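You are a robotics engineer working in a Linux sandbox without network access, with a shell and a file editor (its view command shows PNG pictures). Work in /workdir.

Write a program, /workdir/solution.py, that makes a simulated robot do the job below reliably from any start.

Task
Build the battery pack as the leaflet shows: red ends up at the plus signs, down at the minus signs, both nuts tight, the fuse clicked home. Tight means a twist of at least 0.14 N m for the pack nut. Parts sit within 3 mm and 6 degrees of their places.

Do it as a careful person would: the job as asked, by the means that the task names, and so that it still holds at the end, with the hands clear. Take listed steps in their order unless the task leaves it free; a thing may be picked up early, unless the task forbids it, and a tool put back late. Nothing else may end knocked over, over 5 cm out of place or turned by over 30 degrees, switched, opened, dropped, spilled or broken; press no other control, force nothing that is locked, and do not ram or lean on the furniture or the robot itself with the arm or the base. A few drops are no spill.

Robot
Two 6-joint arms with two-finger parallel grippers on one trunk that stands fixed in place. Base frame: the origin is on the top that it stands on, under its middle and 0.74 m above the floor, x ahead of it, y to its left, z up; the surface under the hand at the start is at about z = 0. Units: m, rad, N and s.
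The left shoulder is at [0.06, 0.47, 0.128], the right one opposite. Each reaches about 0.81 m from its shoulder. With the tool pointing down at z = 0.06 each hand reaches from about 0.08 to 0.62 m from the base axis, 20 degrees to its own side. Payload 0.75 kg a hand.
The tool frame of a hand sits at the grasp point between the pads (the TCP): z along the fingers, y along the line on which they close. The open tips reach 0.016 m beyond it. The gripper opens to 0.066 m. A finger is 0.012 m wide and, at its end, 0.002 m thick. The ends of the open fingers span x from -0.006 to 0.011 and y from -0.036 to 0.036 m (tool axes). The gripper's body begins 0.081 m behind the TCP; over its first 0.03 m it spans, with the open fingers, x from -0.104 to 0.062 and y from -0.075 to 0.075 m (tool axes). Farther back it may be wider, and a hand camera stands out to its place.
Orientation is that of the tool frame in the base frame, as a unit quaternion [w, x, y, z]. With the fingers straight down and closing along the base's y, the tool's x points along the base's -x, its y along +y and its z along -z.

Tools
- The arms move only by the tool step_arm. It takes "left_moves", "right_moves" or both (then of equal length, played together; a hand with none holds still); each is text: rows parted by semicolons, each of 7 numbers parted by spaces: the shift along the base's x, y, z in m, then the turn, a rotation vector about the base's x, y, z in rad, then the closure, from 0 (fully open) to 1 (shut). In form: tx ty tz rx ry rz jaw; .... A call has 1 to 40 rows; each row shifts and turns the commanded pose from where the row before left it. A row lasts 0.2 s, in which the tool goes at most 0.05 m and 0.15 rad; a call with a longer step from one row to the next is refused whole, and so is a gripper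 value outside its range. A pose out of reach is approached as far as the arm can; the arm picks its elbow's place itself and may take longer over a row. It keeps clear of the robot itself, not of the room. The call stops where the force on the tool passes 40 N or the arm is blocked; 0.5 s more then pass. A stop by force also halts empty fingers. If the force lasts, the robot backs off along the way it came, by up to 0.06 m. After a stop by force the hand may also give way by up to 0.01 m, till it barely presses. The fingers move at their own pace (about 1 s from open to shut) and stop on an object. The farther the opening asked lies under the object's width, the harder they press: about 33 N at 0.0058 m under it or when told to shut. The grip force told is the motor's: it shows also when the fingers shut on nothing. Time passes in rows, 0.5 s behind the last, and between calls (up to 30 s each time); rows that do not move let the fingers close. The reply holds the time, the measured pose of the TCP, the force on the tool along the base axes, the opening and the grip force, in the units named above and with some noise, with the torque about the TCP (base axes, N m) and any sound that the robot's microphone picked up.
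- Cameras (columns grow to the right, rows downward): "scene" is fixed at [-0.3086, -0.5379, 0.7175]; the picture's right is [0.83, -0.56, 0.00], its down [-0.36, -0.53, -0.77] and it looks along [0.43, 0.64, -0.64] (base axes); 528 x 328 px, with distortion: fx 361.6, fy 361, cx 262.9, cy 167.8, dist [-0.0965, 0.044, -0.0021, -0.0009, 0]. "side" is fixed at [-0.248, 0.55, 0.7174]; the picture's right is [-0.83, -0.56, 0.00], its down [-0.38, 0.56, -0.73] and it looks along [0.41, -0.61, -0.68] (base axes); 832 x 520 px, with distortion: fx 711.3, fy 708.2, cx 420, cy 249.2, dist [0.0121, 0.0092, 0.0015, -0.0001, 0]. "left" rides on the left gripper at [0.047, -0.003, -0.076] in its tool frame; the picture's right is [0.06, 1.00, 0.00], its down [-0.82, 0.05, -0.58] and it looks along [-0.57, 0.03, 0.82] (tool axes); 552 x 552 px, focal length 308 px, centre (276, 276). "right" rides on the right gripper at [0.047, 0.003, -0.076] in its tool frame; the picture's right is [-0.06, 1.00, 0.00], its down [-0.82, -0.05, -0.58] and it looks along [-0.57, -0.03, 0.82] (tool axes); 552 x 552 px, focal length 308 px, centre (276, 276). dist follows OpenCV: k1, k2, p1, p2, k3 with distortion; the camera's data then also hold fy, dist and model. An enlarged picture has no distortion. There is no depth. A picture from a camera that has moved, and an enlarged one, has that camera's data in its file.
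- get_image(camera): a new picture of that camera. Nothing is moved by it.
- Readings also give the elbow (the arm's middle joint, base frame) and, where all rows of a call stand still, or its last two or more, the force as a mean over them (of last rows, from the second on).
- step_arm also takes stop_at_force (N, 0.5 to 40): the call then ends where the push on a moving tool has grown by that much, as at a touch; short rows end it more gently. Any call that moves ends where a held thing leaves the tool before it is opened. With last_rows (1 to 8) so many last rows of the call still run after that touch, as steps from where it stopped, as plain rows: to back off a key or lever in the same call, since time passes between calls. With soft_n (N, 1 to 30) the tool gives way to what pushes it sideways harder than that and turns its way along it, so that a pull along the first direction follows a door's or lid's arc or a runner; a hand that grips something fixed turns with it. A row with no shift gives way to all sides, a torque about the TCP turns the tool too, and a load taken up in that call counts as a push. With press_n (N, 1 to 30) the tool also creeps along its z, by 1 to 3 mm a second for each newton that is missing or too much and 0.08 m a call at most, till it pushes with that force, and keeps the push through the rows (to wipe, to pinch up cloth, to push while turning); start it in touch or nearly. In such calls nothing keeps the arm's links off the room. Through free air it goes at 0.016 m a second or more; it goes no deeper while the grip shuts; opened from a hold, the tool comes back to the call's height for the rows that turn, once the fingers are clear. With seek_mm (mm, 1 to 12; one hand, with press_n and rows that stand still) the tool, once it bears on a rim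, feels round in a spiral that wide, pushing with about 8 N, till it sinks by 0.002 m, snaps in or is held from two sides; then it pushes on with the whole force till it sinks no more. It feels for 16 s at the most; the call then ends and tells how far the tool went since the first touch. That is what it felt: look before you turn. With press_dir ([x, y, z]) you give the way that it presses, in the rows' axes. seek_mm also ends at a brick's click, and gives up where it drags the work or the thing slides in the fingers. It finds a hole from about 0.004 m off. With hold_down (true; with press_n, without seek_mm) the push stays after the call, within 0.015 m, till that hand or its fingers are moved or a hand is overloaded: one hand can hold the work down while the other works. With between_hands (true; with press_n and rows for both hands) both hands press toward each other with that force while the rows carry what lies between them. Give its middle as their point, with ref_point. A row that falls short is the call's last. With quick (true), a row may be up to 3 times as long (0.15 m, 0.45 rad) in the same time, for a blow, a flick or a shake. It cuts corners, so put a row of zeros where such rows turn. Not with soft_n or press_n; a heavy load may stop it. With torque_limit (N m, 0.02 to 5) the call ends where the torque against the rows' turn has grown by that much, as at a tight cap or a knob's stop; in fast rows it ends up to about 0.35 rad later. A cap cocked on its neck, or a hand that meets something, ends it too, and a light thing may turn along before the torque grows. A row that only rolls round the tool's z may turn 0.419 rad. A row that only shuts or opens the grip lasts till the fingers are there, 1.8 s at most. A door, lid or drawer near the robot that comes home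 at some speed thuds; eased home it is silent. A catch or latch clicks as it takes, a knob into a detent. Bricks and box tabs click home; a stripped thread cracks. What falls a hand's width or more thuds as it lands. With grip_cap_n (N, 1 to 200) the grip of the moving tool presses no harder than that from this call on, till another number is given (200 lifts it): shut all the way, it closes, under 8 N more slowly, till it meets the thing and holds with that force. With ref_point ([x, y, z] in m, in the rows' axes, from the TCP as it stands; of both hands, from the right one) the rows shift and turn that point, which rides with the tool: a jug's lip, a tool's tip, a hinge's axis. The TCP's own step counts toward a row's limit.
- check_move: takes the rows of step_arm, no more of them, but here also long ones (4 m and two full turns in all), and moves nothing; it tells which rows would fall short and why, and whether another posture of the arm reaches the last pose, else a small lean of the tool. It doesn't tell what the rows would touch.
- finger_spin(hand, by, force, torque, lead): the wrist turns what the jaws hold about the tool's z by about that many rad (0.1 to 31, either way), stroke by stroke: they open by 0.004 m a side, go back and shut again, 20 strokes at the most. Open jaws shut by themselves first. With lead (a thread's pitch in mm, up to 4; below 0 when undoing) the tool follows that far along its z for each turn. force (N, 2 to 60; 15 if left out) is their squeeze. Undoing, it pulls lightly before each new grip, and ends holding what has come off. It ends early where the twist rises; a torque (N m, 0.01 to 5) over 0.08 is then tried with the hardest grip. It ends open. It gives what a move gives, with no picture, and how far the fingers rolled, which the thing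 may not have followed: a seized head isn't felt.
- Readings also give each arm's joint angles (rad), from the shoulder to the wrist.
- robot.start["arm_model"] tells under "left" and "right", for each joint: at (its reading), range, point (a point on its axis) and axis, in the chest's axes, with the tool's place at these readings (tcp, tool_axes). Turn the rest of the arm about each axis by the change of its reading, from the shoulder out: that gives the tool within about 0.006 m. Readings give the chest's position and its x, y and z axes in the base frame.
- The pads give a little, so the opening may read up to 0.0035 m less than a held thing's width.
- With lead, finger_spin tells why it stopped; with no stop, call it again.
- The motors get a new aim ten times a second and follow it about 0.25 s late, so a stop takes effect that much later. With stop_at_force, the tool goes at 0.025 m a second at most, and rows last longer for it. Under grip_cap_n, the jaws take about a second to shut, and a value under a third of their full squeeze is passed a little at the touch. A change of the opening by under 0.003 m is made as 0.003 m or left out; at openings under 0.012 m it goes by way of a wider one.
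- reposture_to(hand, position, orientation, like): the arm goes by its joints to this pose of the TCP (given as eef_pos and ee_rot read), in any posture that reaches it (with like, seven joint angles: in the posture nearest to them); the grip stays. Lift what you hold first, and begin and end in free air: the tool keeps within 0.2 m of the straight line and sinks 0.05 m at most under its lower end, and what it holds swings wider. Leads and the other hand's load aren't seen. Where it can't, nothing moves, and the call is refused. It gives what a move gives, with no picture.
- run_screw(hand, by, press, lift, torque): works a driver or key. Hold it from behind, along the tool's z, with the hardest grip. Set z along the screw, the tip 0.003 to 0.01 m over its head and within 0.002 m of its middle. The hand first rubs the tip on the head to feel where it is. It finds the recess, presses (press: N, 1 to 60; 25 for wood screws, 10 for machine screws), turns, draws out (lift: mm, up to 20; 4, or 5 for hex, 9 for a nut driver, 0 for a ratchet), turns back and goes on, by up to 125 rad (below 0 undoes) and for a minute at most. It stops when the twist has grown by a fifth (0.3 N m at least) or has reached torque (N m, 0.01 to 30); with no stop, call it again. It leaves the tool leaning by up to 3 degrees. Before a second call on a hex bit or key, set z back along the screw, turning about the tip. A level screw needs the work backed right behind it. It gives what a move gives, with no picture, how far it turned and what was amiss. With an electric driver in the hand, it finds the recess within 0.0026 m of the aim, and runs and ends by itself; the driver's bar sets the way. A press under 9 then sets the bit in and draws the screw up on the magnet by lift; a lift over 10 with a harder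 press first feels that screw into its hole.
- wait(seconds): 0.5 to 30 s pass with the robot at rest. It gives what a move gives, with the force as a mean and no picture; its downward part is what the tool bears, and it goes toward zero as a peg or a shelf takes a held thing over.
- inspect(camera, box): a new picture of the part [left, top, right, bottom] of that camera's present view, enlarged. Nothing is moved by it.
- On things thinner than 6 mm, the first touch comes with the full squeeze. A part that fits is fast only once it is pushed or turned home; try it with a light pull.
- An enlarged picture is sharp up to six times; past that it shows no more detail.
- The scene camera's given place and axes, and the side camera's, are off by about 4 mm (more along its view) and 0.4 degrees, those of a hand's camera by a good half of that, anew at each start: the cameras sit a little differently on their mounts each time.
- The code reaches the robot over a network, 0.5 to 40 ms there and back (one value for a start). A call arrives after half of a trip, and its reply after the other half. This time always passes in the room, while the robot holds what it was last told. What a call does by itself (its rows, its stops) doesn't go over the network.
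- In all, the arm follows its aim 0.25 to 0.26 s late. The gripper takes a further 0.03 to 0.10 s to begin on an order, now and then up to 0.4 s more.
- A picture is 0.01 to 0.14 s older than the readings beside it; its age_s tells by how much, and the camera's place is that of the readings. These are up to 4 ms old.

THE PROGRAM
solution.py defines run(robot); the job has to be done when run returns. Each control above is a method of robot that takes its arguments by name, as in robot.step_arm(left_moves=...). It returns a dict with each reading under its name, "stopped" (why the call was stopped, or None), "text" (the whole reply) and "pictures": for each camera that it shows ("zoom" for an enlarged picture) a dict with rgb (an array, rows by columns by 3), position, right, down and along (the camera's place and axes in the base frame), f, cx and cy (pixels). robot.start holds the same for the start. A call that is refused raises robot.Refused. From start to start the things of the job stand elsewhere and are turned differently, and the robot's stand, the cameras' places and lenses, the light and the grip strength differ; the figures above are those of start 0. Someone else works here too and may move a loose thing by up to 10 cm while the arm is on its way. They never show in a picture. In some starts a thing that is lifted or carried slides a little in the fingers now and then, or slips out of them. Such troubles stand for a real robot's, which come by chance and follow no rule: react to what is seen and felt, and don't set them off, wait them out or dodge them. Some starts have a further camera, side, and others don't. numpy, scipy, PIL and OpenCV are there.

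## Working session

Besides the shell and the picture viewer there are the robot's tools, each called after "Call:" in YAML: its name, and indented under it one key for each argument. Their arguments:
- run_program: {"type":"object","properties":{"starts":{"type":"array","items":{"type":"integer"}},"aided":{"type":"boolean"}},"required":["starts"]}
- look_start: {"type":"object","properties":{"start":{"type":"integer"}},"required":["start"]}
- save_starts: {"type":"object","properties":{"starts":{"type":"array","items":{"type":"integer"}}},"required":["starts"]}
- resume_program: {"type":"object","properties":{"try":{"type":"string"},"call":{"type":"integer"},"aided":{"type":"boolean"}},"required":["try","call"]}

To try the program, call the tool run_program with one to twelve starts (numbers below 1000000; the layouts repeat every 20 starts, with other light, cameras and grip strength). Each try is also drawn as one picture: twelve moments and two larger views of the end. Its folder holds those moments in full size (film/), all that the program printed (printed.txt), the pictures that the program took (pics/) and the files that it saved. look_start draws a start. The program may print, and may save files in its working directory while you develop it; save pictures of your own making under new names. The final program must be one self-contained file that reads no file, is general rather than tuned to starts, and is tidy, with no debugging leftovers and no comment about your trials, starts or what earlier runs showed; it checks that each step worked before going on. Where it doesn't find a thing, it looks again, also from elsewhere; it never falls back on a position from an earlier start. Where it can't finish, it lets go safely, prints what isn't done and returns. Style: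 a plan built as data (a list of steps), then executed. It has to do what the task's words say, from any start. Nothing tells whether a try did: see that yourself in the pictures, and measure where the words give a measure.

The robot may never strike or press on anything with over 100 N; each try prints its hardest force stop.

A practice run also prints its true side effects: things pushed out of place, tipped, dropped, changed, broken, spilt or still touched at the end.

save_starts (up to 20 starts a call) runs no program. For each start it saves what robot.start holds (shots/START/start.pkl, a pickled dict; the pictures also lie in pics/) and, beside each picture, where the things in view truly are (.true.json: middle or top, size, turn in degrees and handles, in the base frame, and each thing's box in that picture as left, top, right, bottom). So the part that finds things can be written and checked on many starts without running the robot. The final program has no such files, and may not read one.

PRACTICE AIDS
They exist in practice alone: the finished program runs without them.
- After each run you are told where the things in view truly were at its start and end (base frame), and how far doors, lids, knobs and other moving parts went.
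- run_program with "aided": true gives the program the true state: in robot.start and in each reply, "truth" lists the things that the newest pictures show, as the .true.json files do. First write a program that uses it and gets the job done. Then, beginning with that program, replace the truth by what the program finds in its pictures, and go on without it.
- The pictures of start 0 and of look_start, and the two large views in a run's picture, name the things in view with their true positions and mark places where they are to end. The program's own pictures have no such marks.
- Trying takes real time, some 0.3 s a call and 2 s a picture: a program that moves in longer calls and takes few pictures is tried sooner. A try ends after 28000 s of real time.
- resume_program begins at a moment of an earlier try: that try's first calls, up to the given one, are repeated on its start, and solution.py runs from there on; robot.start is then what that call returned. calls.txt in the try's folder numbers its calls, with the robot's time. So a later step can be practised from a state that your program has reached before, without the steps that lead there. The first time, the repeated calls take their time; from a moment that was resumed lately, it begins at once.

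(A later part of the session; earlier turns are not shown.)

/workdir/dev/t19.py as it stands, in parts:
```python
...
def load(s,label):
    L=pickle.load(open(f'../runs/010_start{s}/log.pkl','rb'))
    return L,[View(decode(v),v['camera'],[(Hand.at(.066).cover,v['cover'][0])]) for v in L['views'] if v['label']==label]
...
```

```bash
cd /workdir; for s in 3 4 12 17 11; do echo "== $s"; grep -v "steer\| try" runs/027_start$s/trace.txt | grep -n -B9 -A6 -m1 "TROUBLE the nut is not where" | cut -c1-200; done
```

```text
== 3
415-[919  1493]   stroke 3 None 0.73
416-[922  1503]   sight nut 0.868 66 moved [-0.65  0.61 -0.53  0.04 -0.02 -0.  ] [140.77  50.9   94.96]
417-[922  1503]   stroke 4 None 0.197
418-[925  1512]   sight nut 0.868 66 moved [ 0.3   0.43 -0.54  0.03  0.   -0.  ] [141.07  51.33  94.42]
419-[925  1512]   stroke 5 None -0.344
420-[928  1520]   sight nut 0.895 68 moved [ 0.06 -0.18 -0.64  0.07 -0.01 -0.  ] [141.13  51.14  93.77]
421-[928  1520]   stroke 6 None -0.989
422-[929  1525]    >> step_arm stopped in row 12 (right hand): the held thing left the tool; the commanded pose is now the measured one ['stopped in row 12 (right hand): the held thing left the tool; 
423-[931  1528]   sight nut 0.132 10 moved [ 3.1   2.46 -3.85 -0.    0.02  0.  ] [144.22  53.6   89.92]
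424:[931  1528] TROUBLE the nut is not where it was
425-[945  1555] holder to [180.  10.] 132.06 from [175.59  37.87] 117.06
426-[945  1555] pick holder left [175.59  37.87   2.36] yaw 117.06
427-[945  1555] TROUBLE no way is clear for the left hand
428-[960  1588] holder to [180.  10.] 132.09 from [175.55  37.89] 117.09
429-[960  1588] pick holder left [175.55  37.89   2.36] yaw 117.09
430-[960  1588] TROUBLE no way is clear for the left hand
== 4
242-[448   824]   stroke 3 None 2.652
243-[452   833]   sight nut 0.816 62 moved [-0.71 -1.06 -0.8   0.05 -0.02 -0.  ] [204.96  43.72  97.22]
244-[452   833]   stroke 4 None 1.849
245-[457   844]   sight nut 0.776 59 moved [-0.68 -0.78 -0.76  0.04 -0.02 -0.  ] [204.28  42.93  96.46]
246-[457   844]   stroke 5 None 1.091
247-[462   856]   sight nut 0.829 63 moved [-0.41 -0.73 -0.6   0.01 -0.02 -0.  ] [203.87  42.21  95.85]
248-[462   856]   stroke 6 None 0.487
249-[464   862]    >> step_arm stopped in row 11 (right hand): the held thing left the tool; the commanded pose is now the measured one ['stopped in row 11 (right hand): the held thing left the tool; 
250-[466   866]   sight nut 0.092 7 moved [ 2.5   5.72  5.73  0.01 -0.03 -0.  ] [206.37  47.92 101.59]
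251:[466   866] TROUBLE the nut is not where it was
252-[478   886] holder to [240.  20.] 164.911 from [258.06  33.64] 149.911
253-[478   886] pick holder left [258.06  33.64   0.48] yaw 149.911
254-[478   886] TROUBLE no way is clear for the left hand
255-[490   908] holder to [240.  20.] 164.887 from [257.55  33.67] 149.887
256-[490   908] pick holder left [257.55  33.67   1.06] yaw 149.887
257-[490   908] TROUBLE no way is clear for the left hand
== 12
219-[409   724]   stroke 4 None 3.878
220-[414   736]   sight nut 0.987 75 moved [ 1.55 -0.44 -0.93 -0.08 -0.05  0.  ] [282.17  -5.2   97.15]
221-[414   736]   stroke 5 None 2.948
222-[418   746]   sight nut 0.868 66 moved [ 0.68  0.51 -0.62  0.03 -0.02  0.  ] [282.85  -4.69  96.53]
223-[418   746]   stroke 6 None 2.333
224-[423   756]   sight nut 0.921 70 moved [ 0.34  0.56 -0.61  0.05 -0.03  0.  ] [283.19  -4.13  95.92]
225-[423   756]   stroke 7 None 1.724
226-[425   762]    >> step_arm stopped in row 12 (right hand): the held thing left the tool; the commanded pose is now the measured one ['stopped in row 12 (right hand): the held thing left the tool; 
227-[427   765]   sight nut 0.132 10 moved [ 6.04  4.35 -1.49 -0.01  0.   -0.  ] [289.23   0.22  94.43]
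228:[427   765] TROUBLE the nut is not where it was
229-[442   796]   sight nut 0.842 64 moved [-2.73 -0.78 -3.31 -0.05  0.02 -0.  ] [276.71  23.31  95.11]
230-[447   804]    >> step_arm stopped in row 6 (left hand): the held thing left the tool; the commanded pose is now the measured one ['stopped in row 6 (left hand): the held thing left the tool; the 
231-[449   807]   sight nut 0.829 63 moved [ 6.1  -5.36  0.75  0.05 -0.    0.  ] [282.8   17.95  95.86]
232-[449   807]   stroke 0 stopped in row 6 (left hand): the held thing left the tool; the commanded pose is now the measured one 0.186
233-[452   811]   sight holder 0.883 378 moved [  9.45  10.14  -0.56   0.19   0.28 -14.46] [238.17  45.36   0.07]
234-[452   811] ==== step 13 put on a nut
== 17
343-[704  1113]   stroke 4 None 2.468
344-[707  1121]   sight nut 0.816 62 moved [-0.42 -0.01 -0.49  0.03  0.02  0.  ] [166.41  34.67  96.27]
345-[707  1121]   stroke 5 None 1.978
346-[710  1129]   sight nut 0.829 63 moved [-0.56  0.02 -0.68  0.05 -0.03 -0.  ] [165.85  34.69  95.6 ]
347-[710  1129]   stroke 6 None 1.302
348-[715  1140]   sight nut 0.789 60 moved [-0.48  2.11 -0.67  0.02  0.02  0.  ] [165.36  36.81  94.93]
349-[715  1140]   stroke 7 None 0.633
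350-[717  1147]    >> step_arm stopped in row 11 (right hand): the held thing left the tool; the commanded pose is now the measured one ['stopped in row 11 (right hand): the held thing left the tool; 
351-[719  1150]   sight nut 0.143 8 moved [11.35 -1.82 -0.09 -0.   -0.   -0.  ] [176.72  34.99  94.84]
352:[719  1150] TROUBLE the nut is not where it was
353-[731  1170] holder to [220.  30.] -16.868 from [236.46  43.19] -1.868
354-[731  1170] pick holder left [236.46  43.19   0.84] yaw -1.868
355-[731  1170] TROUBLE no way is clear for the left hand
356-[743  1203] holder to [220.  30.] -16.824 from [236.49  43.25] -1.824
357-[743  1203] pick holder left [236.49  43.25   0.92] yaw 178.176
358-[743  1203] TROUBLE no way is clear for the left hand
== 11
291-[587   925]   stroke 4 None 1.398
292-[592   934]   sight nut 0.776 59 moved [-1.41  0.52 -0.3  -0.03 -0.03 -0.  ] [193.78   6.58  96.75]
293-[592   934]   stroke 5 None 1.095
294-[597   946]   sight nut 0.789 60 moved [-0.47  0.74 -0.9   0.01 -0.01  0.  ] [193.31   7.32  95.85]
295-[597   946]   stroke 6 None 0.198
296-[600   954]   sight nut 0.763 58 moved [-0.95 -1.54 -0.21  0.05  0.    0.  ] [192.37   5.78  95.64]
297-[600   954]   stroke 7 None -0.016
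298-[603   960]    >> step_arm stopped in row 11 (right hand): the held thing left the tool; the commanded pose is now the measured one ['stopped in row 11 (right hand): the held thing left the tool; 
299-[605   963]   sight nut 0.0 0 moved [-1.22  4.23  0.24  0.    0.    0.  ] [191.14  10.01  95.88]
300:[605   963] TROUBLE the nut is not where it was
301-[623  1009] holder to [240.   0.] 3.415 from [254.44  17.37] 18.415
302-[623  1009] pick holder left [254.44  17.37   1.32] yaw 18.415
303-[623  1009] TROUBLE no way is clear for the left hand
304-[643  1068] holder to [240.   0.] 3.27 from [254.78  17.43] 18.27
305-[643  1068] pick holder left [254.78  17.43   1.32] yaw -161.73
306-[643  1068] TROUBLE no way is clear for the left hand
```

```bash
cd /workdir/dev; cat v.py dv.py st.py calls.py ed.py
```

```text
# usage: v.py run [label-regex|n-range] [cols] [w]   -> t.png
import sys,re,pickle,glob,cv2,numpy as np
run=sorted(glob.glob('/workdir/runs/'+sys.argv[1]+'*'))[0]; L=pickle.load(open(run+'/log.pkl','rb'))['views']
sel=sys.argv[2] if len(sys.argv)>2 else '.'; cols=int(sys.argv[3]) if len(sys.argv)>3 else 4; w=int(sys.argv[4]) if len(sys.argv)>4 else 440
m=re.fullmatch(r'(\d+)-(\d+)',sel)
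L=[v for v in L if (int(m[1])<=v['n']<=int(m[2]) if m else str(v['n']) in sel.split(',') if re.fullmatch(r'[\d,]+',sel) else re.search(sel,v['label']))][:cols*5]
out=[]
for v in L:
    im=cv2.imdecode(np.frombuffer(v['rgb'],np.uint8),1); k=w/max(im.shape[:2]); im=cv2.resize(im,None,fx=k,fy=k,interpolation=cv2.INTER_AREA if k<1 else cv2.INTER_CUBIC)
    for T,(P,px,n,f) in v['items']:
        for p,ff in zip(px,f): cv2.circle(im,tuple(((p+.5)*k*16-8).astype(int)),14,(0,255,255) if abs(ff)<1 else (255,0,255),-1,cv2.LINE_AA,4)
    o=np.zeros((w,w,3),np.uint8); o[:im.shape[0],:im.shape[1]]=im[:w,:w]
    for c,t in(((0,0,0),3),((0,255,255),1)): cv2.putText(o,f"{v['n']} {v['label']}",(3,14),0,.5,c,t)
    out.append(o)
while len(out)%cols: out.append(np.zeros((w,w,3),np.uint8))
cv2.imwrite('/workdir/dev/t.png',np.vstack([np.hstack(out[i:i+cols]) for i in range(0,len(out),cols)]))
import glob,pickle,re,sys
def trace(*a): print(*a)
def keep(*a,**k): pass
for _f in sorted(glob.glob('/workdir/dev/src/*.py')): exec(open(_f).read())
np.set_printoptions(precision=2, suppress=True, linewidth=200)
def logs(prefix): return [(d.split('/')[-1],pickle.load(open(d+'/log.pkl','rb'))) for d in sorted(glob.glob('/workdir/runs/'+prefix+'*')) if glob.glob(d+'/log.pkl') and d.split('/')[-1]>='009']
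def kept(prefix,label):
    out=[]
    for name,L in logs(prefix):
        for v in L['views']:
            if re.search(label,v['label']):
                rgb=cv2.imdecode(np.frombuffer(v['rgb'],np.uint8),1)[:,:,::-1]
                V=View(dict(rgb=rgb,f=v['f'],cx=v['cx'],cy=v['cy']),v['camera'])
                r=[c['reply'] for c in L['calls'][:v['n']] if 'left_gripper_width' in c['reply']]
                if len(v['cover'])>=2 and r:
                    ws=[r[-1][s+'_gripper_width'] for s in('left','right')]
                    V.cover=[(Hand.at(w).cover if norm((T-V.camera)[:3,3])<0.1 else Hand.at(w).shape,T) for w,T in zip(ws,v['cover'][:2])]
                V.name,V.n,V.label,V.T,V.rec,V.truth=name,v['n'],v['label'],v['items'][0][0] if v['items'] else None,v,L['calls'][v['n']-1]['reply'].get('truth')
                out.append(V)
    return out
def refine_dims(make,p0,items,spread=(9,9,9,5,5,5),prior=1.0,rounds=4):
    """items: [view,T]; joint fit of the dims p and all poses"""
    p=np.array(p0,float); items=[[v,T] for v,T in items]
    for it in range(rounds):
        S=make(*p); H=np.diag(np.ones(len(p))/np.square(prior)); g=-H@(p-p0); tot=[]
        for item in items:
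            v=item[0]; F=fit(v,S,item[1],spread,reaches=(4,3,2,2)); T=item[1]=F.pose; tot.append(F.share)
            P,px,n,gap=find_edges(v,S,T,3); ok=np.isfinite(gap); P,px,n,gap=P[ok],px[ok],n[ok],gap[ok]
            moved=P+1e-6*np.concatenate([np.eye(3)[:,None]+0*P,np.cross(np.eye(3)[:,None],P)])
            A=1e6*np.sum((v.project(apply(T,moved))-px)*n,axis=2).T; B=[]
            for k in range(len(p)):
                q=p.copy(); q[k]+=0.01; S2=make(*q); P2=np.vstack([pc.edges(apply(inv(T),v.camera[:3,3])) for pc in S2.pieces])[:,:3]
                P2=P2[np.argmin(np.linalg.norm(P[:,None]-P2,axis=2),axis=1)]; d=np.sum((v.project(apply(T,P2))-px)*n,axis=1)/0.01
                B.append(np.where(np.linalg.norm(P2-P,axis=1)<5e-5,d,0))
            B=np.array(B).T; w=1/(1+(gap/1.2)**2)**2/4
            AA=A.T@(w[:,None]*A)+np.diag(1/(np.array(spread)*np.repeat([MM,DEG],3))**2); AB=A.T@(w[:,None]*B); K=np.linalg.solve(AA,AB)
            H+=B.T@(w[:,None]*B)-AB.T@K; g+=B.T@(w*gap)-K.T@(A.T@(w*gap))
        p+=np.linalg.solve(H,g); print(p,'sd',np.sqrt(np.diag(np.linalg.inv(H))),'share',np.mean(tot).round(3))
    return p,items
def sheet(items,cols=4,w=450):
    out=[]
    for v,pairs in items:
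        im=v.rgb.astype(np.uint8)[:,:,::-1].copy(); k=w/max(im.shape[:2]); im=cv2.resize(im,None,fx=k,fy=k,interpolation=cv2.INTER_AREA if k<1 else cv2.INTER_CUBIC)
        for S,T in pairs:
            P,px,n,f=find_edges(v,S,T,2)
            for p,ff in zip(px,f): cv2.circle(im,tuple(((p+.5)*k*16-8).astype(int)),14,(0,255,255) if abs(ff)<1 else (255,0,255),-1,cv2.LINE_AA,4)
        o=np.zeros((w,w,3),np.uint8); o[:im.shape[0],:im.shape[1]]=im[:w,:w]
        for c,t in(((0,0,0),3),((0,255,255),1)): cv2.putText(o,f"{getattr(v,'name','')} {getattr(v,'n','')}",(3,14),0,.5,c,t)
        out.append(o)
    while len(out)%cols: out.append(np.zeros((w,w,3),np.uint8))
    cv2.imwrite('/workdir/dev/t.png',np.vstack([np.hstack(out[i:i+cols]) for i in range(0,len(out),cols)]))
import io
def state(run,step,robot=None):
    name,L=logs(run)[0]; K=[*WHITE_THINGS,HOLDER,*LOOSE]
    class U(pickle.Unpickler):
        def persistent_load(s,p): return robot if p=='robot' else globals()[p[1]] if p[0]=='class' else K[p[1]] if p[0]=='kind' else K[p[1]].grasps[p[2]]
    return U(io.BytesIO(L['states'][step][1])).load()[0]
# st.py RUNPREFIX : per start, per step: entering attempts, time, troubles
import sys,glob,re
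for d in sorted(glob.glob('/workdir/runs/'+sys.argv[1]+'*')):
    steps=[];
    for l in open(d+'/trace.txt'):
        m=re.match(r'\[\s*(\d+)\s+(\d+)\] ==== step (\d+)',l)
        if m: steps.append(dict(k=int(m[3]),t=int(m[2]),e=0,tr=0,s=0))
        elif steps:
            steps[-1]['e']+=' entered ' in l; steps[-1]['tr']+='TROUBLE' in l; steps[-1]['s']+=(' stroke ' in l)+(' twists ' in l)
    print(d.split('_')[-1].ljust(10),' '.join(f"{a['k']}:{b['t']-a['t']}"+('e%d'%a['e'] if a['e']>1 else '')+('s%d'%a['s'] if a['s'] else '')+'!'*a['tr'] for a,b in zip(steps,steps[1:]+steps[-1:])))
# calls.py RUN a b : the calls a..b in short
import sys,pickle,glob,numpy as np
np.set_printoptions(precision=1,suppress=True,linewidth=200)
L=pickle.load(open(sorted(glob.glob('/workdir/runs/'+sys.argv[1]+'*'))[0]+'/log.pkl','rb'))
for n in range(int(sys.argv[2]),int(sys.argv[3])+1):
    c=L['calls'][n-1]; r=c['reply']; s=[k[:-6] for k in c['args'] if k.endswith('_moves')]
    if not s: print(n,c['name'],[(t['name'][-6:],[round(1000*x) for x in t['centre']],t['yaw'],t['tilt']) for t in r.get('truth') or () if len(sys.argv)>4 and any(w in t['name'] for w in sys.argv[4:])]); continue
    s=s[0]; rows=np.array([[float(x) for x in row.split()] for row in c['args'][s+'_moves'].split(';')])
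    print(n,s,len(rows),'sum',rows[:,:3].sum(0)*1e3,'jaw',rows[-1,6],'->',np.array(r[s+'_eef_pos'])*1e3,'F',np.array(r[s+'_force']),'w',r[s+'_gripper_width'],(r['stopped'] or '')[:60])
import glob
def sub(old,new,count=1):
    hits=[f for f in sorted(glob.glob('/workdir/dev/src/*.py'))+['/workdir/dev/hook.py'] if old in open(f).read()]
    assert len(hits)==1,(hits,old[:60]); s=open(hits[0]).read(); assert count==0 or s.count(old)==count,(s.count(old),old[:60]); open(hits[0],'w').write(s.replace(old,new))
def redo(start,end,new):
    """replace from the text start up to (not including) the text end"""
    hits=[f for f in sorted(glob.glob('/workdir/dev/src/*.py')) if start in open(f).read()]
    assert len(hits)==1,(hits,start); s=open(hits[0]).read(); assert s.count(start)==1,start; i=s.index(start); j=s.index(end,i+len(start)) if end else len(s); open(hits[0],'w').write(s[:i]+new+s[j:])
```

```bash
cd /workdir/dev; python calls.py 027_start4 455 470 nut holder; python - <<'E'
import pickle
L=pickle.load(open('/workdir/runs/027_start4/log.pkl','rb'))
for n in (463,464,465):
    c=L['calls'][n-1]; print(c['args']); print(c['reply']['text'])
E
python v.py 027_start4 455-468 4 400
```

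```text
455 right 14 sum [0. 0. 0.] jaw 0.7379 -> [204.2  48.3 103.6] F [-0.4 -0.5 -0.5] w 0.0189 
456 right 14 sum [0. 0. 0.] jaw 0.5758 -> [205.2  48.  104.3] F [-0.4  0.5 -3. ] w 0.0279 
457 inspect [('holder', [253, 20, 47], 155.0, 0), ('ck nut', [300, -1, 89], -77.0, 0), ('ck nut', [206, 42, 90], -41.0, 0)]
458 right 3 sum [ -0.9  -1.1 -24.9] jaw 0.5758 -> [205.4  48.5 101.3] F [-1.5 -4.4 -0.4] w 0.0279 
459 right 3 sum [ 0.8 -0.1 14. ] jaw 0.5758 -> [205.4  46.9 101.5] F [-1.8 -8.6 -4.1] w 0.0279 
460 right 14 sum [0. 0. 0.] jaw 0.7379 -> [204.1  47.2 102.5] F [-1.7 -5.2 -0.4] w 0.0189 
461 right 14 sum [0. 0. 0.] jaw 0.5758 -> [205.8  46.6 101. ] F [1.4 6.  1.3] w 0.0279 
462 inspect [('holder', [253, 20, 47], 156.0, 0), ('ck nut', [300, -2, 89], -76.0, 0), ('ck nut', [205, 41, 89], 50.0, 0)]
463 right 3 sum [-1.4  0.5 -0.6] jaw 0.5758 -> [206.   46.6 101.1] F [-0.2 -0.9 -0.9] w 0.0279 
464 right 14 sum [0. 0. 0.] jaw 0.7379 -> [198.1  48.8 101.3] F [0.7 1.8 0.6] w 0.0162 stopped in row 11 (right hand): the held thing left the tool
465 right 12 sum [0. 0. 0.] jaw 0.5758 -> [199.2  50.  104.1] F [-0.6  2.   1.3] w 0.0282 
466 inspect [('holder', [260, 33, 47], 151.0, 0), ('ck nut', [306, 8, 89], -82.0, 0), ('ck nut', [215, 59, 89], -103.0, 0)]
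467 left 1 sum [0. 0. 0.] jaw 0.0 -> [147.8 282.6 241.1] F [-0.5 -0.2  0.7] w 0.0657 
468 right 1 sum [0. 0. 0.] jaw 0.3909 -> [199.1  49.9 103.9] F [-0.7 -3.  -0.4] w 0.0402 
469 right 6 sum [ 2.  -0.4 32.6] jaw 0.3909 -> [200.2  48.1 138.7] F [ -4.1 -13.3  -4.1] w 0.0402 
470 right 27 sum [ -45.1 -329.8   95.6] jaw 0.3909 -> [ 156.  -276.8  238.9] F [1.2 6.7 3.5] w 0.0402 
{'right_moves': '-0.0008 0.0003 -0.0006 -0.0011 -0.0093 -0.0017 0.5758;-0.0006 0.0002 0.0000 -0.0008 -0.0034 0.0004 0.5758;0.0000 0.0000 0.0000 0.0000 0.0000 0.0000 0.5758'}
time: 857.5
left_eef_pos: [0.1478, 0.2826, 0.241]
left_ee_rot: [-0.01, 0.364, 0.931, -0.008]
left_force: [0.1, 0.0, -0.5]
left_torque: [0.0, 0.0, 0.02]
left_gripper_width: 0.0657
left_grasp_force: 0.1
left_joint angles: [1.108, -0.501, 0.0, 2.002, 0.026, 1.644, 0.365]
left_elbow: [0.0192, 0.5519, 0.4202]
right_eef_pos: [0.206, 0.0466, 0.1011]
right_ee_rot: [0.003, 0.968, 0.251, 0.02]
right_force: [-0.2, -0.9, -0.9]
right_torque: [0.02, 0.04, -0.01]
right_gripper_width: 0.0279
right_grasp_force: 0.0
right_joint angles: [1.309, 0.679, 0.0, 0.969, -0.037, 1.478, -2.339]
right_elbow: [0.121, -0.2428, 0.324]
right joints allow a turn about the tool's z of: [5.236, -0.698]
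chest position: [-0.0, -0.0, 0.1281]
chest axes: [[1.0, 0.0, 0.0], [0.0, 1.0, 0.0], [0.0, 0.0, 1.0]]
{'right_moves': '0.0000 0.0000 0.0000 0.0000 0.0000 0.0000 0.7379;0.0000 0.0000 0.0000 0.0215 0.0144 -0.3898 0.7379;0.0000 0.0000 0.0000 0.0215 0.0144 -0.3898 0.7379;0.0000 0.0000 0.0000 0.0215 0.0144 -0.3898 0.7379;0.0000 0.0000 0.0000 0.0215 0.0144 -0.3898 0.7379;0.0000 0.0000 0.0000 0.0215 0.0144 -0.3898 0.7379;0.0000 0.0000 0.0000 0.0215 0.0144 -0.3898 0.7379;0.0000 0.0000 0.0000 0.0215 0.0144 -0.3898 0.7379;0.0000 0.0000 0.0000 0.0215 0.0144 -0.3898 0.7379;0.0000 0.0000 0.0000 0.0215 0.0144 -0.3898 0.7379;0.0000 0.0000 0.0000 0.0215 0.0144 -0.3898 0.7379;0.0000 0.0000 0.0000 0.0215 0.0144 -0.3898 0.7379;0.0000 0.0000 0.0000 0.0215 0.0144 -0.3898 0.7379;0.0000 0.0000 0.0000 0.0000 0.0000 0.0000 0.7379', 'torque_limit': 0.07}
time: 862.3
left_eef_pos: [0.1478, 0.2826, 0.2411]
left_ee_rot: [-0.01, 0.364, 0.931, -0.008]
left_force: [0.1, -0.9, 0.2]
left_torque: [0.0, 0.03, 0.04]
left_gripper_width: 0.0657
left_grasp_force: 0.0
left_joint angles: [1.108, -0.501, 0.0, 2.002, 0.026, 1.644, 0.365]
left_elbow: [0.0192, 0.5519, 0.4202]
right_eef_pos: [0.1981, 0.0488, 0.1013]
right_ee_rot: [0.022, 0.038, 0.999, 0.003]
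right_force: [0.7, 1.8, 0.6]
right_torque: [-0.11, 0.12, -0.01]
right_gripper_width: 0.0162
right_grasp_force: 0.3
right_joint angles: [1.326, 0.679, 0.0, 0.969, -0.04, 1.478, 1.405]
right_elbow: [0.1168, -0.2422, 0.3238]
right joints allow a turn about the tool's z of: [1.571, -4.363]
chest position: [-0.0, -0.0, 0.1281]
chest axes: [[1.0, 0.0, 0.0], [0.0, 1.0, 0.0], [0.0, 0.0, 1.0]]
stopped in row 11 (right hand): the held thing left the tool; the commanded pose is now the measured one
{'right_moves': '0.0000 0.0000 0.0000 0.0000 0.0000 0.0000 0.5758;0.0000 0.0000 0.0000 -0.0195 -0.0153 0.3747 0.5758;0.0000 0.0000 0.0000 -0.0195 -0.0153 0.3747 0.5758;0.0000 0.0000 0.0000 -0.0195 -0.0153 0.3747 0.5758;0.0000 0.0000 0.0000 -0.0195 -0.0153 0.3747 0.5758;0.0000 0.0000 0.0000 -0.0195 -0.0153 0.3747 0.5758;0.0000 0.0000 0.0000 -0.0195 -0.0153 0.3747 0.5758;0.0000 0.0000 0.0000 -0.0195 -0.0153 0.3747 0.5758;0.0000 0.0000 0.0000 -0.0195 -0.0153 0.3747 0.5758;0.0000 0.0000 0.0000 -0.0195 -0.0153 0.3747 0.5758;0.0000 0.0000 0.0000 -0.0195 -0.0153 0.3747 0.5758;0.0000 0.0000 0.0000 0.0000 0.0000 0.0000 0.5758'}
time: 865.5
left_eef_pos: [0.1478, 0.2826, 0.2411]
left_ee_rot: [-0.01, 0.364, 0.931, -0.008]
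left_force: [0.5, -0.4, -0.4]
left_torque: [-0.01, 0.02, 0.01]
left_gripper_width: 0.0657
left_grasp_force: 0.0
left_joint angles: [1.108, -0.501, 0.0, 2.002, 0.026, 1.644, 0.365]
left_elbow: [0.0192, 0.5519, 0.4202]
right_eef_pos: [0.1992, 0.05, 0.1041]
right_ee_rot: [-0.009, 0.964, 0.265, 0.025]
right_force: [-0.6, 2.0, 1.3]
right_torque: [-0.06, -0.05, -0.03]
right_gripper_width: 0.0282
right_grasp_force: 0.1
right_joint angles: [1.323, 0.661, 0.0, 0.991, -0.037, 1.449, -2.353]
right_elbow: [0.1169, -0.2461, 0.3279]
right joints allow a turn about the tool's z of: [5.411, -0.698]
chest position: [-0.0, -0.0, 0.1281]
chest axes: [[1.0, 0.0, 0.0], [0.0, 1.0, 0.0], [0.0, 0.0, 1.0]]
```

View /workdir/dev/t.png

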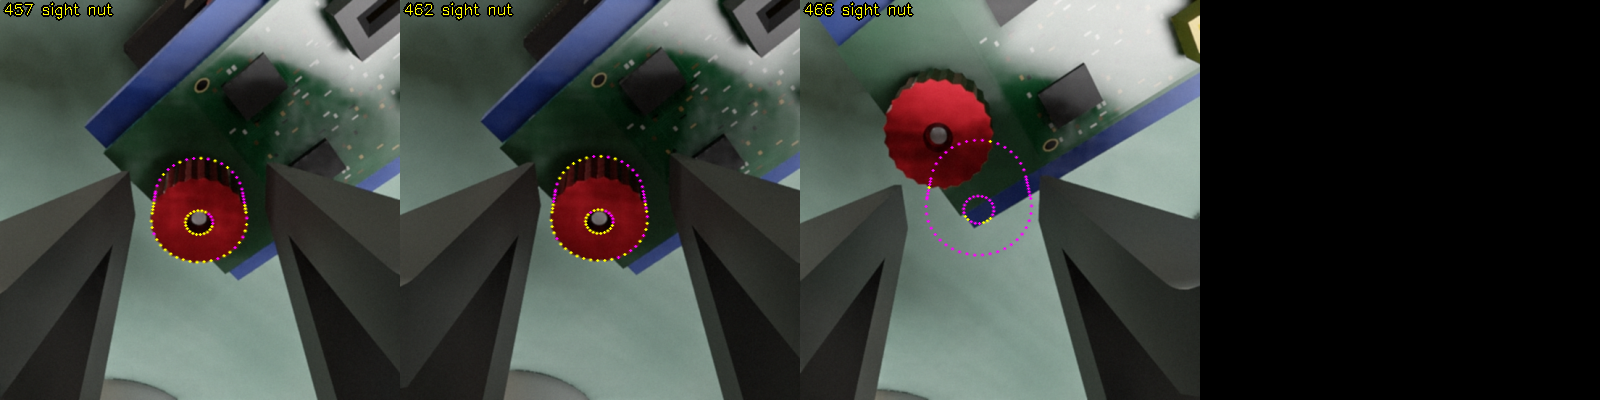

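```bash
cd /workdir/dev; python st.py 027; python calls.py 027_start11 570 612 nut holder | grep -v "right 3 " | cut -c1-170; grep "stroke" ../runs/026*/trace.txt | grep -v None | cut -c1-170
```

```text
start11    0:48 1:15 2:45 3:41 4:81 5:82 6:79 7:41 8:40 9:49 10:47 11:298e11! 12:0s8!!!!!!!
start12    0:51 1:15 2:46 3:44 4:71 5:76 6:103e2 7:41 8:39 9:69 10:43 11:63e2 12:150s9! 13:120e4 14:0s8!!!!!!!
start13    0:52 1:15 2:48 3:38 4:78 5:78 6:79 7:40 8:41 9:43 10:0!!!!!!!
start14    0:51 1:15 2:54 3:38 4:77 5:74 6:74 7:41 8:39 9:42 10:0!!!!!!!
start16    0:49 1:14 2:49 3:39 4:78 5:81 6:78 7:41 8:62 9:60 10:42 11:65e2 12:101s9 13:83! 14:94s8 15:111s5 16:46s1 17:44 18:5 19:0
start17    0:50 1:16 2:0 3:73 4:79 5:287e9! 6:267e9! 7:40 8:39 9:121e5 10:43 11:44 12:0s8!!!!!!!
start18    0:50 1:14 2:46 3:37 4:75 5:80 6:78 7:40 8:42 9:0!!!!!!!
start19    0:47 1:11 2:100! 3:41 4:72 5:77 6:79 7:40 8:43 9:65 10:39 11:41 12:100s9 13:41 14:56s5 15:652s36!! 16:57s2 17:44 18:4 19:0
start2     0:49 1:15 2:46 3:36 4:74 5:82 6:77 7:41 8:39 9:41 10:43 11:87e3 12:95s9 13:46 14:92s8 15:107s5 16:46s1 17:38 18:5 19:0
start3     0:151! 1:15 2:47 3:35 4:185e3! 5:265e8! 6:99e2 7:46 8:43 9:88e3 10:66e2 11:96e3 12:100s9 13:204e6 14:0s7!!!!!!!
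start4     0:50 1:14 2:50 3:40 4:78 5:78 6:78 7:42 8:38 9:72 10:42 11:44 12:96s9 13:55 14:0s7!!!!!!!
start8     0:109! 1:14 2:0 3:68 4:75 5:76 6:87 7:42 8:40 9:73 10:51 11:46 12:99s9 13:95e3 14:102s9 15:86s4 16:45s1 17:44 18:4 19:0
570 inspect [('holder', [243, 3, 47], -1.0, 0), ('ck nut', [220, -171, 11], -93.0, 0), ('ck nut', [191, 4, 93], -27.0, 0)]
573 right 14 sum [0. 0. 0.] jaw 0.7379 -> [194.   -1.6 109.8] F [-0.1 -2.3  0.2] w 0.0192 
574 right 14 sum [0. 0. 0.] jaw 0.5758 -> [194.5  -1.6 111. ] F [-0.8 -3.  -1.2] w 0.028 
575 inspect [('holder', [242, 3, 47], -1.0, 0), ('ck nut', [220, -171, 11], -93.0, 0), ('ck nut', [190, 4, 92], 70.0, 0)]
577 right 14 sum [0. 0. 0.] jaw 0.7379 -> [193.   -0.6 108.5] F [-1.7 -8.1 -2.3] w 0.0192 
578 right 14 sum [0. 0. 0.] jaw 0.5758 -> [192.9  -1.3 106.8] F [-1.  -1.5  1.5] w 0.028 
579 inspect [('holder', [242, 3, 47], -2.0, 0), ('ck nut', [220, -171, 11], -93.0, 0), ('ck nut', [190, 5, 92], 163.0, 0)]
581 right 14 sum [0. 0. 0.] jaw 0.7379 -> [193.1  -1.1 109.9] F [ 3.   5.5 -0.1] w 0.0192 
582 right 14 sum [0. 0. 0.] jaw 0.5758 -> [193.5  -1.1 111.8] F [ 1.4  4.9 -1.9] w 0.028 
583 inspect [('holder', [241, 3, 47], -2.0, 0), ('ck nut', [220, -171, 11], -93.0, 0), ('ck nut', [189, 5, 91], -105.0, 0)]
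585 right 14 sum [0. 0. 0.] jaw 0.7379 -> [192.7  -1.2 107.6] F [ 0.  -0.3  6.4] w 0.0192 
586 right 14 sum [0. 0. 0.] jaw 0.5758 -> [193.    0.1 106.3] F [0.9 1.4 1.9] w 0.028 
587 inspect [('holder', [241, 3, 47], -2.0, 0), ('ck nut', [220, -171, 11], -93.0, 0), ('ck nut', [189, 5, 91], -14.0, 0)]
590 right 14 sum [0. 0. 0.] jaw 0.7379 -> [192.2  -1.7 107.9] F [-1.1 -2.5  0. ] w 0.0192 
591 right 14 sum [0. 0. 0.] jaw 0.5758 -> [192.7  -1.4 108.3] F [2.1 4.5 0.4] w 0.028 
592 inspect [('holder', [240, 4, 47], -2.0, 0), ('ck nut', [220, -171, 11], -93.0, 0), ('ck nut', [188, 5, 90], 76.0, 0)]
595 right 14 sum [0. 0. 0.] jaw 0.7379 -> [191.3  -0.4 106. ] F [ 0.1 -0.3  0.4] w 0.0192 
596 right 14 sum [0. 0. 0.] jaw 0.5758 -> [191.    0.3 106. ] F [ 1.5  4.4 -1.3] w 0.028 
597 inspect [('holder', [239, 4, 47], -2.0, 0), ('ck nut', [220, -171, 11], -93.0, 0), ('ck nut', [187, 6, 89], 167.0, 0)]
598 right 14 sum [0. 0. 0.] jaw 0.7379 -> [190.4  -1.1 106.1] F [-1.5 -7.7 -0.7] w 0.0192 
599 right 14 sum [0. 0. 0.] jaw 0.5758 -> [191.4  -0.2 106.2] F [-0.3  0.9  0.1] w 0.028 
600 inspect [('holder', [238, 3, 47], -1.0, 0), ('ck nut', [220, -171, 11], -93.0, 0), ('ck nut', [186, 4, 89], -101.0, 0)]
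603 right 14 sum [0. 0. 0.] jaw 0.7379 -> [181.8  -0.2 106.4] F [ 0.2 -2.4 -1.5] w 0.0164 stopped in row 11 (right hand): the held thing left the tool
604 right 12 sum [0. 0. 0.] jaw 0.5758 -> [187.7   0.6 110.3] F [2.2 1.6 1.6] w 0.0284 
605 inspect [('holder', [236, 42, 58], 18.0, 16), ('ck nut', [220, -171, 11], -93.0, 0), ('ck nut', [180, 35, 93], 138.0, 16)]
606 left 1 sum [0. 0. 0.] jaw 0.0 -> [149.6 286.  241.6] F [ 0.3  0.4 -0.4] w 0.0656 
607 right 1 sum [0. 0. 0.] jaw 0.3939 -> [186.1   0.6 110. ] F [2.2 1.3 1.8] w 0.04 
608 right 6 sum [ 5.1 -2.6 55.6] jaw 0.3939 -> [187.2  -1.8 147.1] F [-0.6 -1.2 -5. ] w 0.04 
609 right 27 sum [ -45.1 -287.7   69.8] jaw 0.3939 -> [ 144.1 -285.8  239.3] F [2.6 5.2 3.8] w 0.04 
610 left 10 sum [  98.9 -103.3   59. ] jaw 0.0 -> [248.1 181.4 299. ] F [-4.7  5.6 -4.9] w 0.0656 
611 get_image [('holder', [246, 23, 51], 18.0, 11), ('ck nut', [220, -171, 11], -93.0, 0), ('ck nut', [199, 0, 92], 138.0, 11)]
612 right 10 sum [101.3 103.5  62.1] jaw 0.0 -> [ 241.8 -187.1  300.6] F [-4.6 -5.9 -6.5] w 0.066 
../runs/026_start0/trace.txt:[342   685]   stroke 8 stopped in row 7 (right hand): the torque grew by the amount asked; the commanded pose is now the measured one -0.797
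../runs/026_start0/trace.txt:[406   818]   stroke 7 stopped in row 10 (right hand): the torque grew by the amount asked; the commanded pose is now the measured one 0.102
../runs/026_start1/trace.txt:[411   768]   stroke 8 stopped in row 10 (right hand): the torque grew by the amount asked; the commanded pose is now the measured one -0.36
../runs/026_start1/trace.txt:[518   941]   stroke 7 stopped in row 9 (right hand): the torque grew by the amount asked; the commanded pose is now the measured one -0.209
../runs/026_start10/trace.txt:[465   867]   stroke 8 stopped in row 10 (right hand): the held thing left the tool; the commanded pose is now the measured one 0.616
../runs/026_start10/trace.txt:[534  1021]   stroke 7 stopped in row 14 (right hand): the torque grew by the amount asked; the commanded pose is now the measured one -1.21
../runs/026_start15/trace.txt:[399   769]   stroke 8 stopped in row 9 (right hand): the torque grew by the amount asked; the commanded pose is now the measured one -1.066
../runs/026_start15/trace.txt:[577  1086]   stroke 7 stopped in row 10 (right hand): the torque grew by the amount asked; the commanded pose is now the measured one 0.12
../runs/026_start4/trace.txt:[350   681]   stroke 8 stopped in row 10 (left hand): the torque grew by the amount asked; the commanded pose is now the measured one 0.063
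../runs/026_start4/trace.txt:[441   854]   stroke 7 stopped in row 11 (right hand): the torque grew by the amount asked; the commanded pose is now the measured one -0.269
../runs/026_start5/trace.txt:[464   879]   stroke 0 stopped in row 5 (left hand): the held thing left the tool; the commanded pose is now the measured one 0.385
../runs/026_start5/trace.txt:[534  1017]   stroke 7 stopped in row 13 (right hand): the held thing left the tool; the commanded pose is now the measured one -0.012
../runs/026_start6/trace.txt:[359   676]   stroke 8 stopped in row 9 (right hand): the torque grew by the amount asked; the commanded pose is now the measured one -0.32
../runs/026_start6/trace.txt:[425   809]   stroke 7 stopped in row 10 (right hand): the torque grew by the amount asked; the commanded pose is now the measured one 0.22
../runs/026_start7/trace.txt:[411   806]   stroke 8 stopped in row 8 (right hand): the torque grew by the amount asked; the commanded pose is now the measured one 0.621
../runs/026_start7/trace.txt:[481   945]   stroke 7 stopped in row 11 (right hand): the torque grew by the amount asked; the commanded pose is now the measured one -0.524
../runs/026_start9/trace.txt:[417   759]   stroke 8 stopped in row 11 (right hand): the torque grew by the amount asked; the commanded pose is now the measured one 0.139
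../runs/026_start9/trace.txt:[514   924]   stroke 7 stopped in row 8 (right hand): the torque grew by the amount asked; the commanded pose is now the measured one -0.291
```

```bash
cd /workdir/dev; grep "twists\|TROUBLE\|stroke\|==== step 1[2-8]" ../runs/027_start19/trace.txt | cut -c1-230
```

```text
[ 34   103] TROUBLE the holder slipped out of the fingers
[352   655] ==== step 12 run a nut down
[360   673]   stroke 0 None 4.747
[365   683]   stroke 1 None 3.967
[369   694]   stroke 2 None 2.938
[373   703]   stroke 3 None 2.339
[378   715]   stroke 4 None 1.516
[383   726]   stroke 5 None 1.472
[387   735]   stroke 6 None 1.165
[391   744]   stroke 7 None 0.664
[394   751]   stroke 8 stopped in row 10 (right hand): the torque grew by the amount asked; the commanded pose is now the measured one -0.614
[397   755] ==== step 13 put on a nut
[426   796] ==== step 14 run a nut down
[434   815]   stroke 0 None 3.879
[439   822]   stroke 1 stopped in row 6 (right hand): the held thing left the tool; the commanded pose is now the measured one 3.714
[444   832]   stroke 2 None 3.57
[448   842]   stroke 3 None 2.712
[453   848]   stroke 4 stopped in row 4 (right hand): the held thing left the tool; the commanded pose is now the measured one 2.114
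[456   852] ==== step 15 tighten the second nut
[478   892]   twists [0.04] [('holder', [263, -26, 47], 24.0, 0), ('ck nut', [215, -47, 89], -99.0, 0), ('ck nut', [310, -5, 92], -52.0, 0)]
[489   906]   twists [0.04 0.03] [('holder', [263, -25, 47], 25.0, 0), ('ck nut', [216, -47, 89], -99.0, 0), ('ck nut', [311, -3, 91], -88.0, 0)]
[501   920]   twists [0.04 0.03 0.03] [('holder', [264, -25, 47], 25.0, 0), ('ck nut', [217, -46, 89], -99.0, 0), ('ck nut', [311, -3, 91], -124.0, 0)]
[513   935]   twists [0.04 0.03 0.03 0.03] [('holder', [264, -24, 47], 25.0, 0), ('ck nut', [217, -46, 89], -99.0, 0), ('ck nut', [311, -2, 91], -159.0, 0)]
[524   948]   twists [0.04 0.03 0.03 0.03 0.04] [('holder', [264, -23, 47], 26.0, 0), ('ck nut', [217, -46, 89], -98.0, 0), ('ck nut', [311, 0, 91], 166.0, 0)]
[535   961]   twists [0.04 0.03 0.03 0.03 0.04 0.03] [('holder', [264, -23, 47], 26.0, 0), ('ck nut', [217, -46, 89], -98.0, 0), ('ck nut', [310, 0, 91], 131.0, 0)]
[546   974]   twists [0.04 0.03 0.03 0.03 0.04 0.03 0.05] [('holder', [264, -22, 47], 27.0, 0), ('ck nut', [218, -46, 89], -98.0, 0), ('ck nut', [311, 1, 91], 96.0, 0)]
[557   988]   twists [0.04 0.03 0.03 0.03 0.04 0.03 0.05 0.04] [('holder', [265, -22, 47], 28.0, 0), ('ck nut', [219, -46, 89], -98.0, 0), ('ck nut', [311, 3, 91], 60.0, 0)]
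[567  1000]   twists [0.04 0.03 0.03 0.03 0.04 0.03 0.05 0.04 0.03] [('holder', [265, -21, 47], 28.0, 0), ('ck nut', [219, -46, 89], -98.0, 0), ('ck nut', [311, 3, 91], 24.0, 0)]
[579  1014]   twists [0.04 0.03 0.03 0.03 0.04 0.03 0.05 0.04 0.03 0.03] [('holder', [265, -21, 47], 28.0, 0), ('ck nut', [219, -45, 89], -98.0, 0), ('ck nut', [311, 4, 91], -12.0, 0)]
[590  1028]   twists [0.04 0.03 0.03 0.03 0.04 0.03 0.05 0.04 0.03 0.03 0.03] [('holder', [264, -20, 47], 30.0, 0), ('ck nut', [219, -46, 89], -98.0, 0), ('ck nut', [309, 6, 91], -46.0, 0)]
[601  1041]   twists [0.04 0.03 0.03 0.03 0.04 0.03 0.05 0.04 0.03 0.03 0.03 0.02] [('holder', [264, -19, 47], 31.0, 0), ('ck nut', [219, -46, 89], -97.0, 0), ('ck nut', [309, 7, 91], -81.0, 0)]
[608  1058] TROUBLE the nut does not get tight
[642  1114]   twists [0.02] [('holder', [264, -19, 47], 30.0, 0), ('ck nut', [219, -45, 89], -98.0, 0), ('ck nut', [309, 7, 91], -117.0, 0)]
[655  1129]   twists [0.02 0.01] [('holder', [264, -19, 47], 30.0, 0), ('ck nut', [219, -45, 89], -98.0, 0), ('ck nut', [309, 7, 91], -153.0, 0)]
[665  1142]   twists [0.02 0.01 0.01] [('holder', [264, -19, 47], 30.0, 0), ('ck nut', [219, -45, 89], -98.0, 0), ('ck nut', [309, 7, 90], 171.0, 0)]
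[677  1156]   twists [0.02 0.01 0.01 0.01] [('holder', [265, -19, 47], 30.0, 0), ('ck nut', [219, -45, 89], -98.0, 0), ('ck nut', [310, 7, 90], 135.0, 0)]
[689  1170]   twists [ 0.02  0.01  0.01  0.01 -0.  ] [('holder', [264, -19, 47], 30.0, 0), ('ck nut', [219, -45, 89], -98.0, 0), ('ck nut', [309, 7, 90], 100.0, 0)]
[699  1182]   twists [ 0.02  0.01  0.01  0.01 -0.    0.02] [('holder', [264, -19, 47], 30.0, 0), ('ck nut', [219, -45, 89], -98.0, 0), ('ck nut', [309, 8, 90], 64.0, 0)]
[710  1196]   twists [ 0.02  0.01  0.01  0.01 -0.    0.02  0.01] [('holder', [264, -19, 47], 30.0, 0), ('ck nut', [219, -45, 89], -98.0, 0), ('ck nut', [309, 7, 90], 28.0, 0)]
[720  1208]   twists [ 0.02  0.01  0.01  0.01 -0.    0.02  0.01  0.04] [('holder', [264, -19, 47], 30.0, 0), ('ck nut', [219, -45, 89], -98.0, 0), ('ck nut', [309, 7, 90], -7.0, 0)]
[733  1224]   twists [ 0.02  0.01  0.01  0.01 -0.    0.02  0.01  0.04  0.03] [('holder', [264, -19, 47], 30.0, 0), ('ck nut', [219, -45, 89], -99.0, 0), ('ck nut', [310, 7, 90], -43.0, 0)]
[746  1239]   twists [ 0.02  0.01  0.01  0.01 -0.    0.02  0.01  0.04  0.03  0.02] [('holder', [265, -19, 47], 29.0, 0), ('ck nut', [219, -45, 89], -99.0, 0), ('ck nut', [310, 6, 90], -79.0, 0)]
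[759  1255]   twists [ 0.02  0.01  0.01  0.01 -0.    0.02  0.01  0.04  0.03  0.02  0.02] [('holder', [265, -19, 47], 29.0, 0), ('ck nut', [219, -45, 89], -99.0, 0), ('ck nut', [310, 6, 90], -115.0, 0)]
[772  1271]   twists [ 0.02  0.01  0.01  0.01 -0.    0.02  0.01  0.04  0.03  0.02  0.02  0.05] [('holder', [265, -19, 47], 29.0, 0), ('ck nut', [219, -45, 89], -99.0, 0), ('ck nut', [310, 7, 90], -151.0, 0)]
[780  1286] TROUBLE the nut does not get tight
[812  1341]   twists [0.01] [('holder', [265, -19, 47], 29.0, 0), ('ck nut', [219, -44, 89], -100.0, 0), ('ck nut', [310, 7, 90], 173.0, 0)]
[823  1354]   twists [0.01 0.03] [('holder', [265, -18, 47], 29.0, 0), ('ck nut', [219, -44, 89], -100.0, 0), ('ck nut', [310, 7, 90], 137.0, 0)]
[836  1370]   twists [0.01 0.03 0.02] [('holder', [265, -19, 47], 29.0, 0), ('ck nut', [219, -44, 89], -100.0, 0), ('ck nut', [310, 6, 89], 101.0, 0)]
[849  1386]   twists [0.01 0.03 0.02 0.02] [('holder', [265, -19, 47], 29.0, 0), ('ck nut', [219, -44, 89], -100.0, 0), ('ck nut', [310, 7, 89], 66.0, 0)]
[859  1399]   twists [0.01 0.03 0.02 0.02 0.04] [('holder', [265, -19, 47], 29.0, 0), ('ck nut', [219, -44, 89], -100.0, 0), ('ck nut', [310, 6, 89], 31.0, 0)]
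[870  1412]   twists [0.01 0.03 0.02 0.02 0.04 0.05] [('holder', [265, -19, 47], 29.0, 0), ('ck nut', [219, -44, 89], -100.0, 0), ('ck nut', [310, 7, 89], -5.0, 0)]
[880  1425]   twists [0.01 0.03 0.02 0.02 0.04 0.05 0.05] [('holder', [264, -18, 47], 30.0, 0), ('ck nut', [219, -44, 89], -99.0, 0), ('ck nut', [309, 8, 89], -40.0, 0)]
[891  1438]   twists [0.01 0.03 0.02 0.02 0.04 0.05 0.05 0.06] [('holder', [264, -18, 47], 30.0, 0), ('ck nut', [219, -44, 89], -99.0, 0), ('ck nut', [309, 8, 89], -76.0, 0)]
[902  1452]   twists [0.01 0.03 0.02 0.02 0.04 0.05 0.05 0.06 0.1 ] [('holder', [264, -18, 47], 30.0, 0), ('ck nut', [219, -44, 89], -99.0, 0), ('ck nut', [309, 8, 89], -111.0, 0)]
[912  1464]   twists [0.01 0.03 0.02 0.02 0.04 0.05 0.05 0.06 0.1  0.09] [('holder', [264, -18, 47], 30.0, 0), ('ck nut', [219, -44, 89], -99.0, 0), ('ck nut', [309, 9, 89], -143.0, 0)]
[924  1478]   twists [0.01 0.03 0.02 0.02 0.04 0.05 0.05 0.06 0.1  0.09 0.12] [('holder', [263, -17, 47], 30.0, 0), ('ck nut', [219, -44, 89], -99.0, 0), ('ck nut', [308, 9, 89], -171.0, 0)]
[934  1490]   twists [0.01 0.03 0.02 0.02 0.04 0.05 0.05 0.06 0.1  0.09 0.12 0.16] [('holder', [264, -17, 47], 30.0, 0), ('ck nut', [218, -43, 89], -99.0, 0), ('ck nut', [309, 9, 89], 159.0, 0)]
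[941  1504] ==== step 16 tighten the first nut
[963  1537]   twists [0.2] [('holder', [264, -17, 47], 28.0, 0), ('ck nut', [218, -41, 89], -104.0, 0), ('ck nut', [309, 8, 89], 159.0, 0)]
[971  1546]   twists [0.2  0.21] [('holder', [263, -16, 47], 27.0, 0), ('ck nut', [217, -39, 89], -107.0, 0), ('ck nut', [309, 8, 89], 158.0, 0)]
[978  1561] ==== step 17 push in the fuse
[1009  1605] ==== step 18 take the hands away
```

```bash
cd /workdir/dev; grep -v "steer\| try" ../runs/027_start18/trace.txt | sed -n '/step 8/,$p' | cut -c1-200 | head -60
```

```text
[208   420] ==== step 8 put in a cell
[208   420] pick cell left [274.63 288.01  34.12] yaw 135.001
[210   425]   sight cell 0.636 84 moved [-2.73  0.14  2.06 -0.02  0.    0.  ] [271.9  288.16  36.18]
[214   431]   closed on cell left 0.017 [0.15 0.13 0.31 0.11 0.03 0.1 ]
[217   439]   in hand cell 0.968 91 off [-0.6  -0.14  0.2   0.61 -0.09 -0.  ] 0.017
[218   439]   sight holder 0.839 230 moved [ 0.24 -0.67 -0.02 -0.13  0.01  0.13] [220.56  30.36   0.43]
[220   442]   in hand cell 0.915 86 off [-0.04  0.    0.07  0.03 -0.02 -0.  ] 0.017
[221   442]   sight holder 0.818 293 moved [ 0.32  0.45  0.2   0.11 -0.02 -0.1 ] [220.87  30.81   0.62]
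[221   442]   views differ [ 0.34  0.41  0.23  0.11 -0.02 -0.1 ]
[229   454]   over [-0.22  0.27  0.37 -0.11  0.09 -0.01]
[231   456]   entered [ 0.18 -0.15  0.74 -0.16 -0.02 -0.04]
[232   458]   down 0.003 [-0.02  0.22 -0.66 -0.14  0.05 -0.03]
[233   458]   in hand cell 0.87 60 off [ 0.   -0.08 -0.17  0.15 -0.18 -0.  ] 0.017
[233   458]   held at [-0.68  0.21  3.82 -0.27  0.2   0.07]
[237   462]   sight holder 0.872 279 moved [-0.37 -0.2  -0.3  -0.08  0.09  0.05] [220.51  30.62   0.33]
[237   462]   sight cell 0.738 76 moved [ 0.26  0.5  -0.61  0.52  0.53 -0.  ] [200.74  48.72  41.82]
[237   462]   seated [ 0.26  0.5  -0.61  0.52  0.53 -0.  ]
[237   462] ==== step 9 put on the contact plate
[237   462] pick plate right [ 309.33 -137.31   12.62] yaw -90.089
[240   471]   sight plate 0.991 339 moved [ 0.03 -1.86  1.74  0.26 -1.44  0.32] [ 309.36 -139.18   14.36]
[244   477]   closed on plate right 0.053 [-0.46  0.1   0.13  0.29 -0.15  0.09]
[247   485]   in hand plate 0.966 317 off [-0.81 -0.07  0.22 -0.17 -0.08 -0.05] 0.053
[248   485]   sight holder 0.712 94 moved [-0.5   0.65  0.14 -0.19 -0.29 -0.18] [220.01  31.27   0.46]
[249   485]   guide 0.609 39 [-0.29 -0.37 -0.01  0.   -0.01 -0.2 ]
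[251   488]   in hand plate 0.985 323 off [ 0.   -0.03  0.04  0.01 -0.    0.02] 0.053
[252   488]   sight holder 0.0 0 moved [ 0.    0.   -0.46  0.15  0.01  0.  ] [220.01  31.27   0.  ]
[252   488] TROUBLE the holder is not where it was
[266   530]   in hand plate 0.963 316 off [-0.04  0.02 -0.01 -0.06 -0.   -0.01] 0.053
[267   530]   sight holder 0.677 86 moved [ 0.92 -0.81  0.06 -0.21  0.06  0.03] [219.92  31.13   0.34]
[268   530]   guide 0.672 43 [-0.07 -0.03 -0.01  0.   -0.    0.01]
[270   533]   in hand plate 0.976 320 off [-0.01 -0.01  0.03  0.12 -0.07  0.02] 0.053
[271   533]   sight holder 0.0 0 moved [ 0.    0.   -0.34  0.2   0.    0.  ] [219.92  31.13   0.  ]
[271   533] TROUBLE the holder is not where it was
[282   550] aside plate [  60.  -180.     9.5]
[287   577]   sight plate 1.0 349 moved [-0.61 -0.74  0.18 -0.25  0.21  0.05] [  59.39 -180.74    9.68]
[289   580]   sight holder 0.777 255 moved [ 1.89 -0.8   0.26  0.13  0.19  0.15] [220.51  31.1    0.55]
[290   580]   sight plate 0.047 17 moved [-6.25 -6.47 -0.45  0.44 -0.99 -0.39] [214.43  24.45  78.4 ]
[290   580] pick plate right [  59.39 -180.74    9.68] yaw -179.864
[293   586]   sight plate 1.0 343 moved [ 0.37  0.01  0.23 -0.02 -0.06 -0.05] [  59.75 -180.74    9.9 ]
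[297   593]   closed on plate right 0.053 [ 0.36 -0.25  0.5  -0.02 -0.12 -0.31]
[300   598]   in hand plate 0.972 318 off [ 0.06 -0.09  0.34  0.07 -0.06  0.  ] 0.053
[301   598]   sight holder 0.742 98 moved [-0.48 -0.06  0.03 -0.28 -0.11 -0.15] [220.03  31.04   0.58]
[302   598]   guide 0.672 43 [-0.03 -0.14  0.02  0.    0.   -0.02]
[304   601]   in hand plate 0.979 321 off [-0.03 -0.    0.06  0.13 -0.07  0.01] 0.053
[305   601]   sight holder 0.0 0 moved [ 0.    0.   -0.58  0.15 -0.02  0.  ] [220.03  31.04   0.  ]
[305   601] TROUBLE the holder is not where it was
[329   674]   in hand plate 0.96 316 off [-0.08 -0.03  0.05 -0.07  0.12 -0.06] 0.053
[330   674]   sight holder 0.542 52 moved [ 0.04 -3.95 -0.13 -0.07  0.04  6.89] [236.45  55.81  -0.27]
[331   674]   guide 0.638 30 [ 0.09  0.12 -0.01 -0.   -0.    0.06]
[333   677]   in hand plate 0.957 315 off [ 0.01  0.01 -0.04 -0.12  0.04 -0.09] 0.053
[334   677]   sight holder 0.0 0 moved [ 0.    0.    0.27  0.04 -0.04  0.  ] [236.45  55.81   0.  ]
[334   677] TROUBLE the holder is not where it was
[371   809] TROUBLE the holder or the leaflet is not seen
[409   944] TROUBLE the holder or the leaflet is not seen
[447  1078] TROUBLE the holder or the leaflet is not seen
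[450  1088] aside plate [ 140.  -280.     9.5]
[455  1096]   sight plate 1.0 345 moved [-0.5  -0.72  0.42 -0.18  0.2  -0.01] [ 139.5  -280.72    9.92]
[456  1099] real 2549.393 cpu 372.779
```

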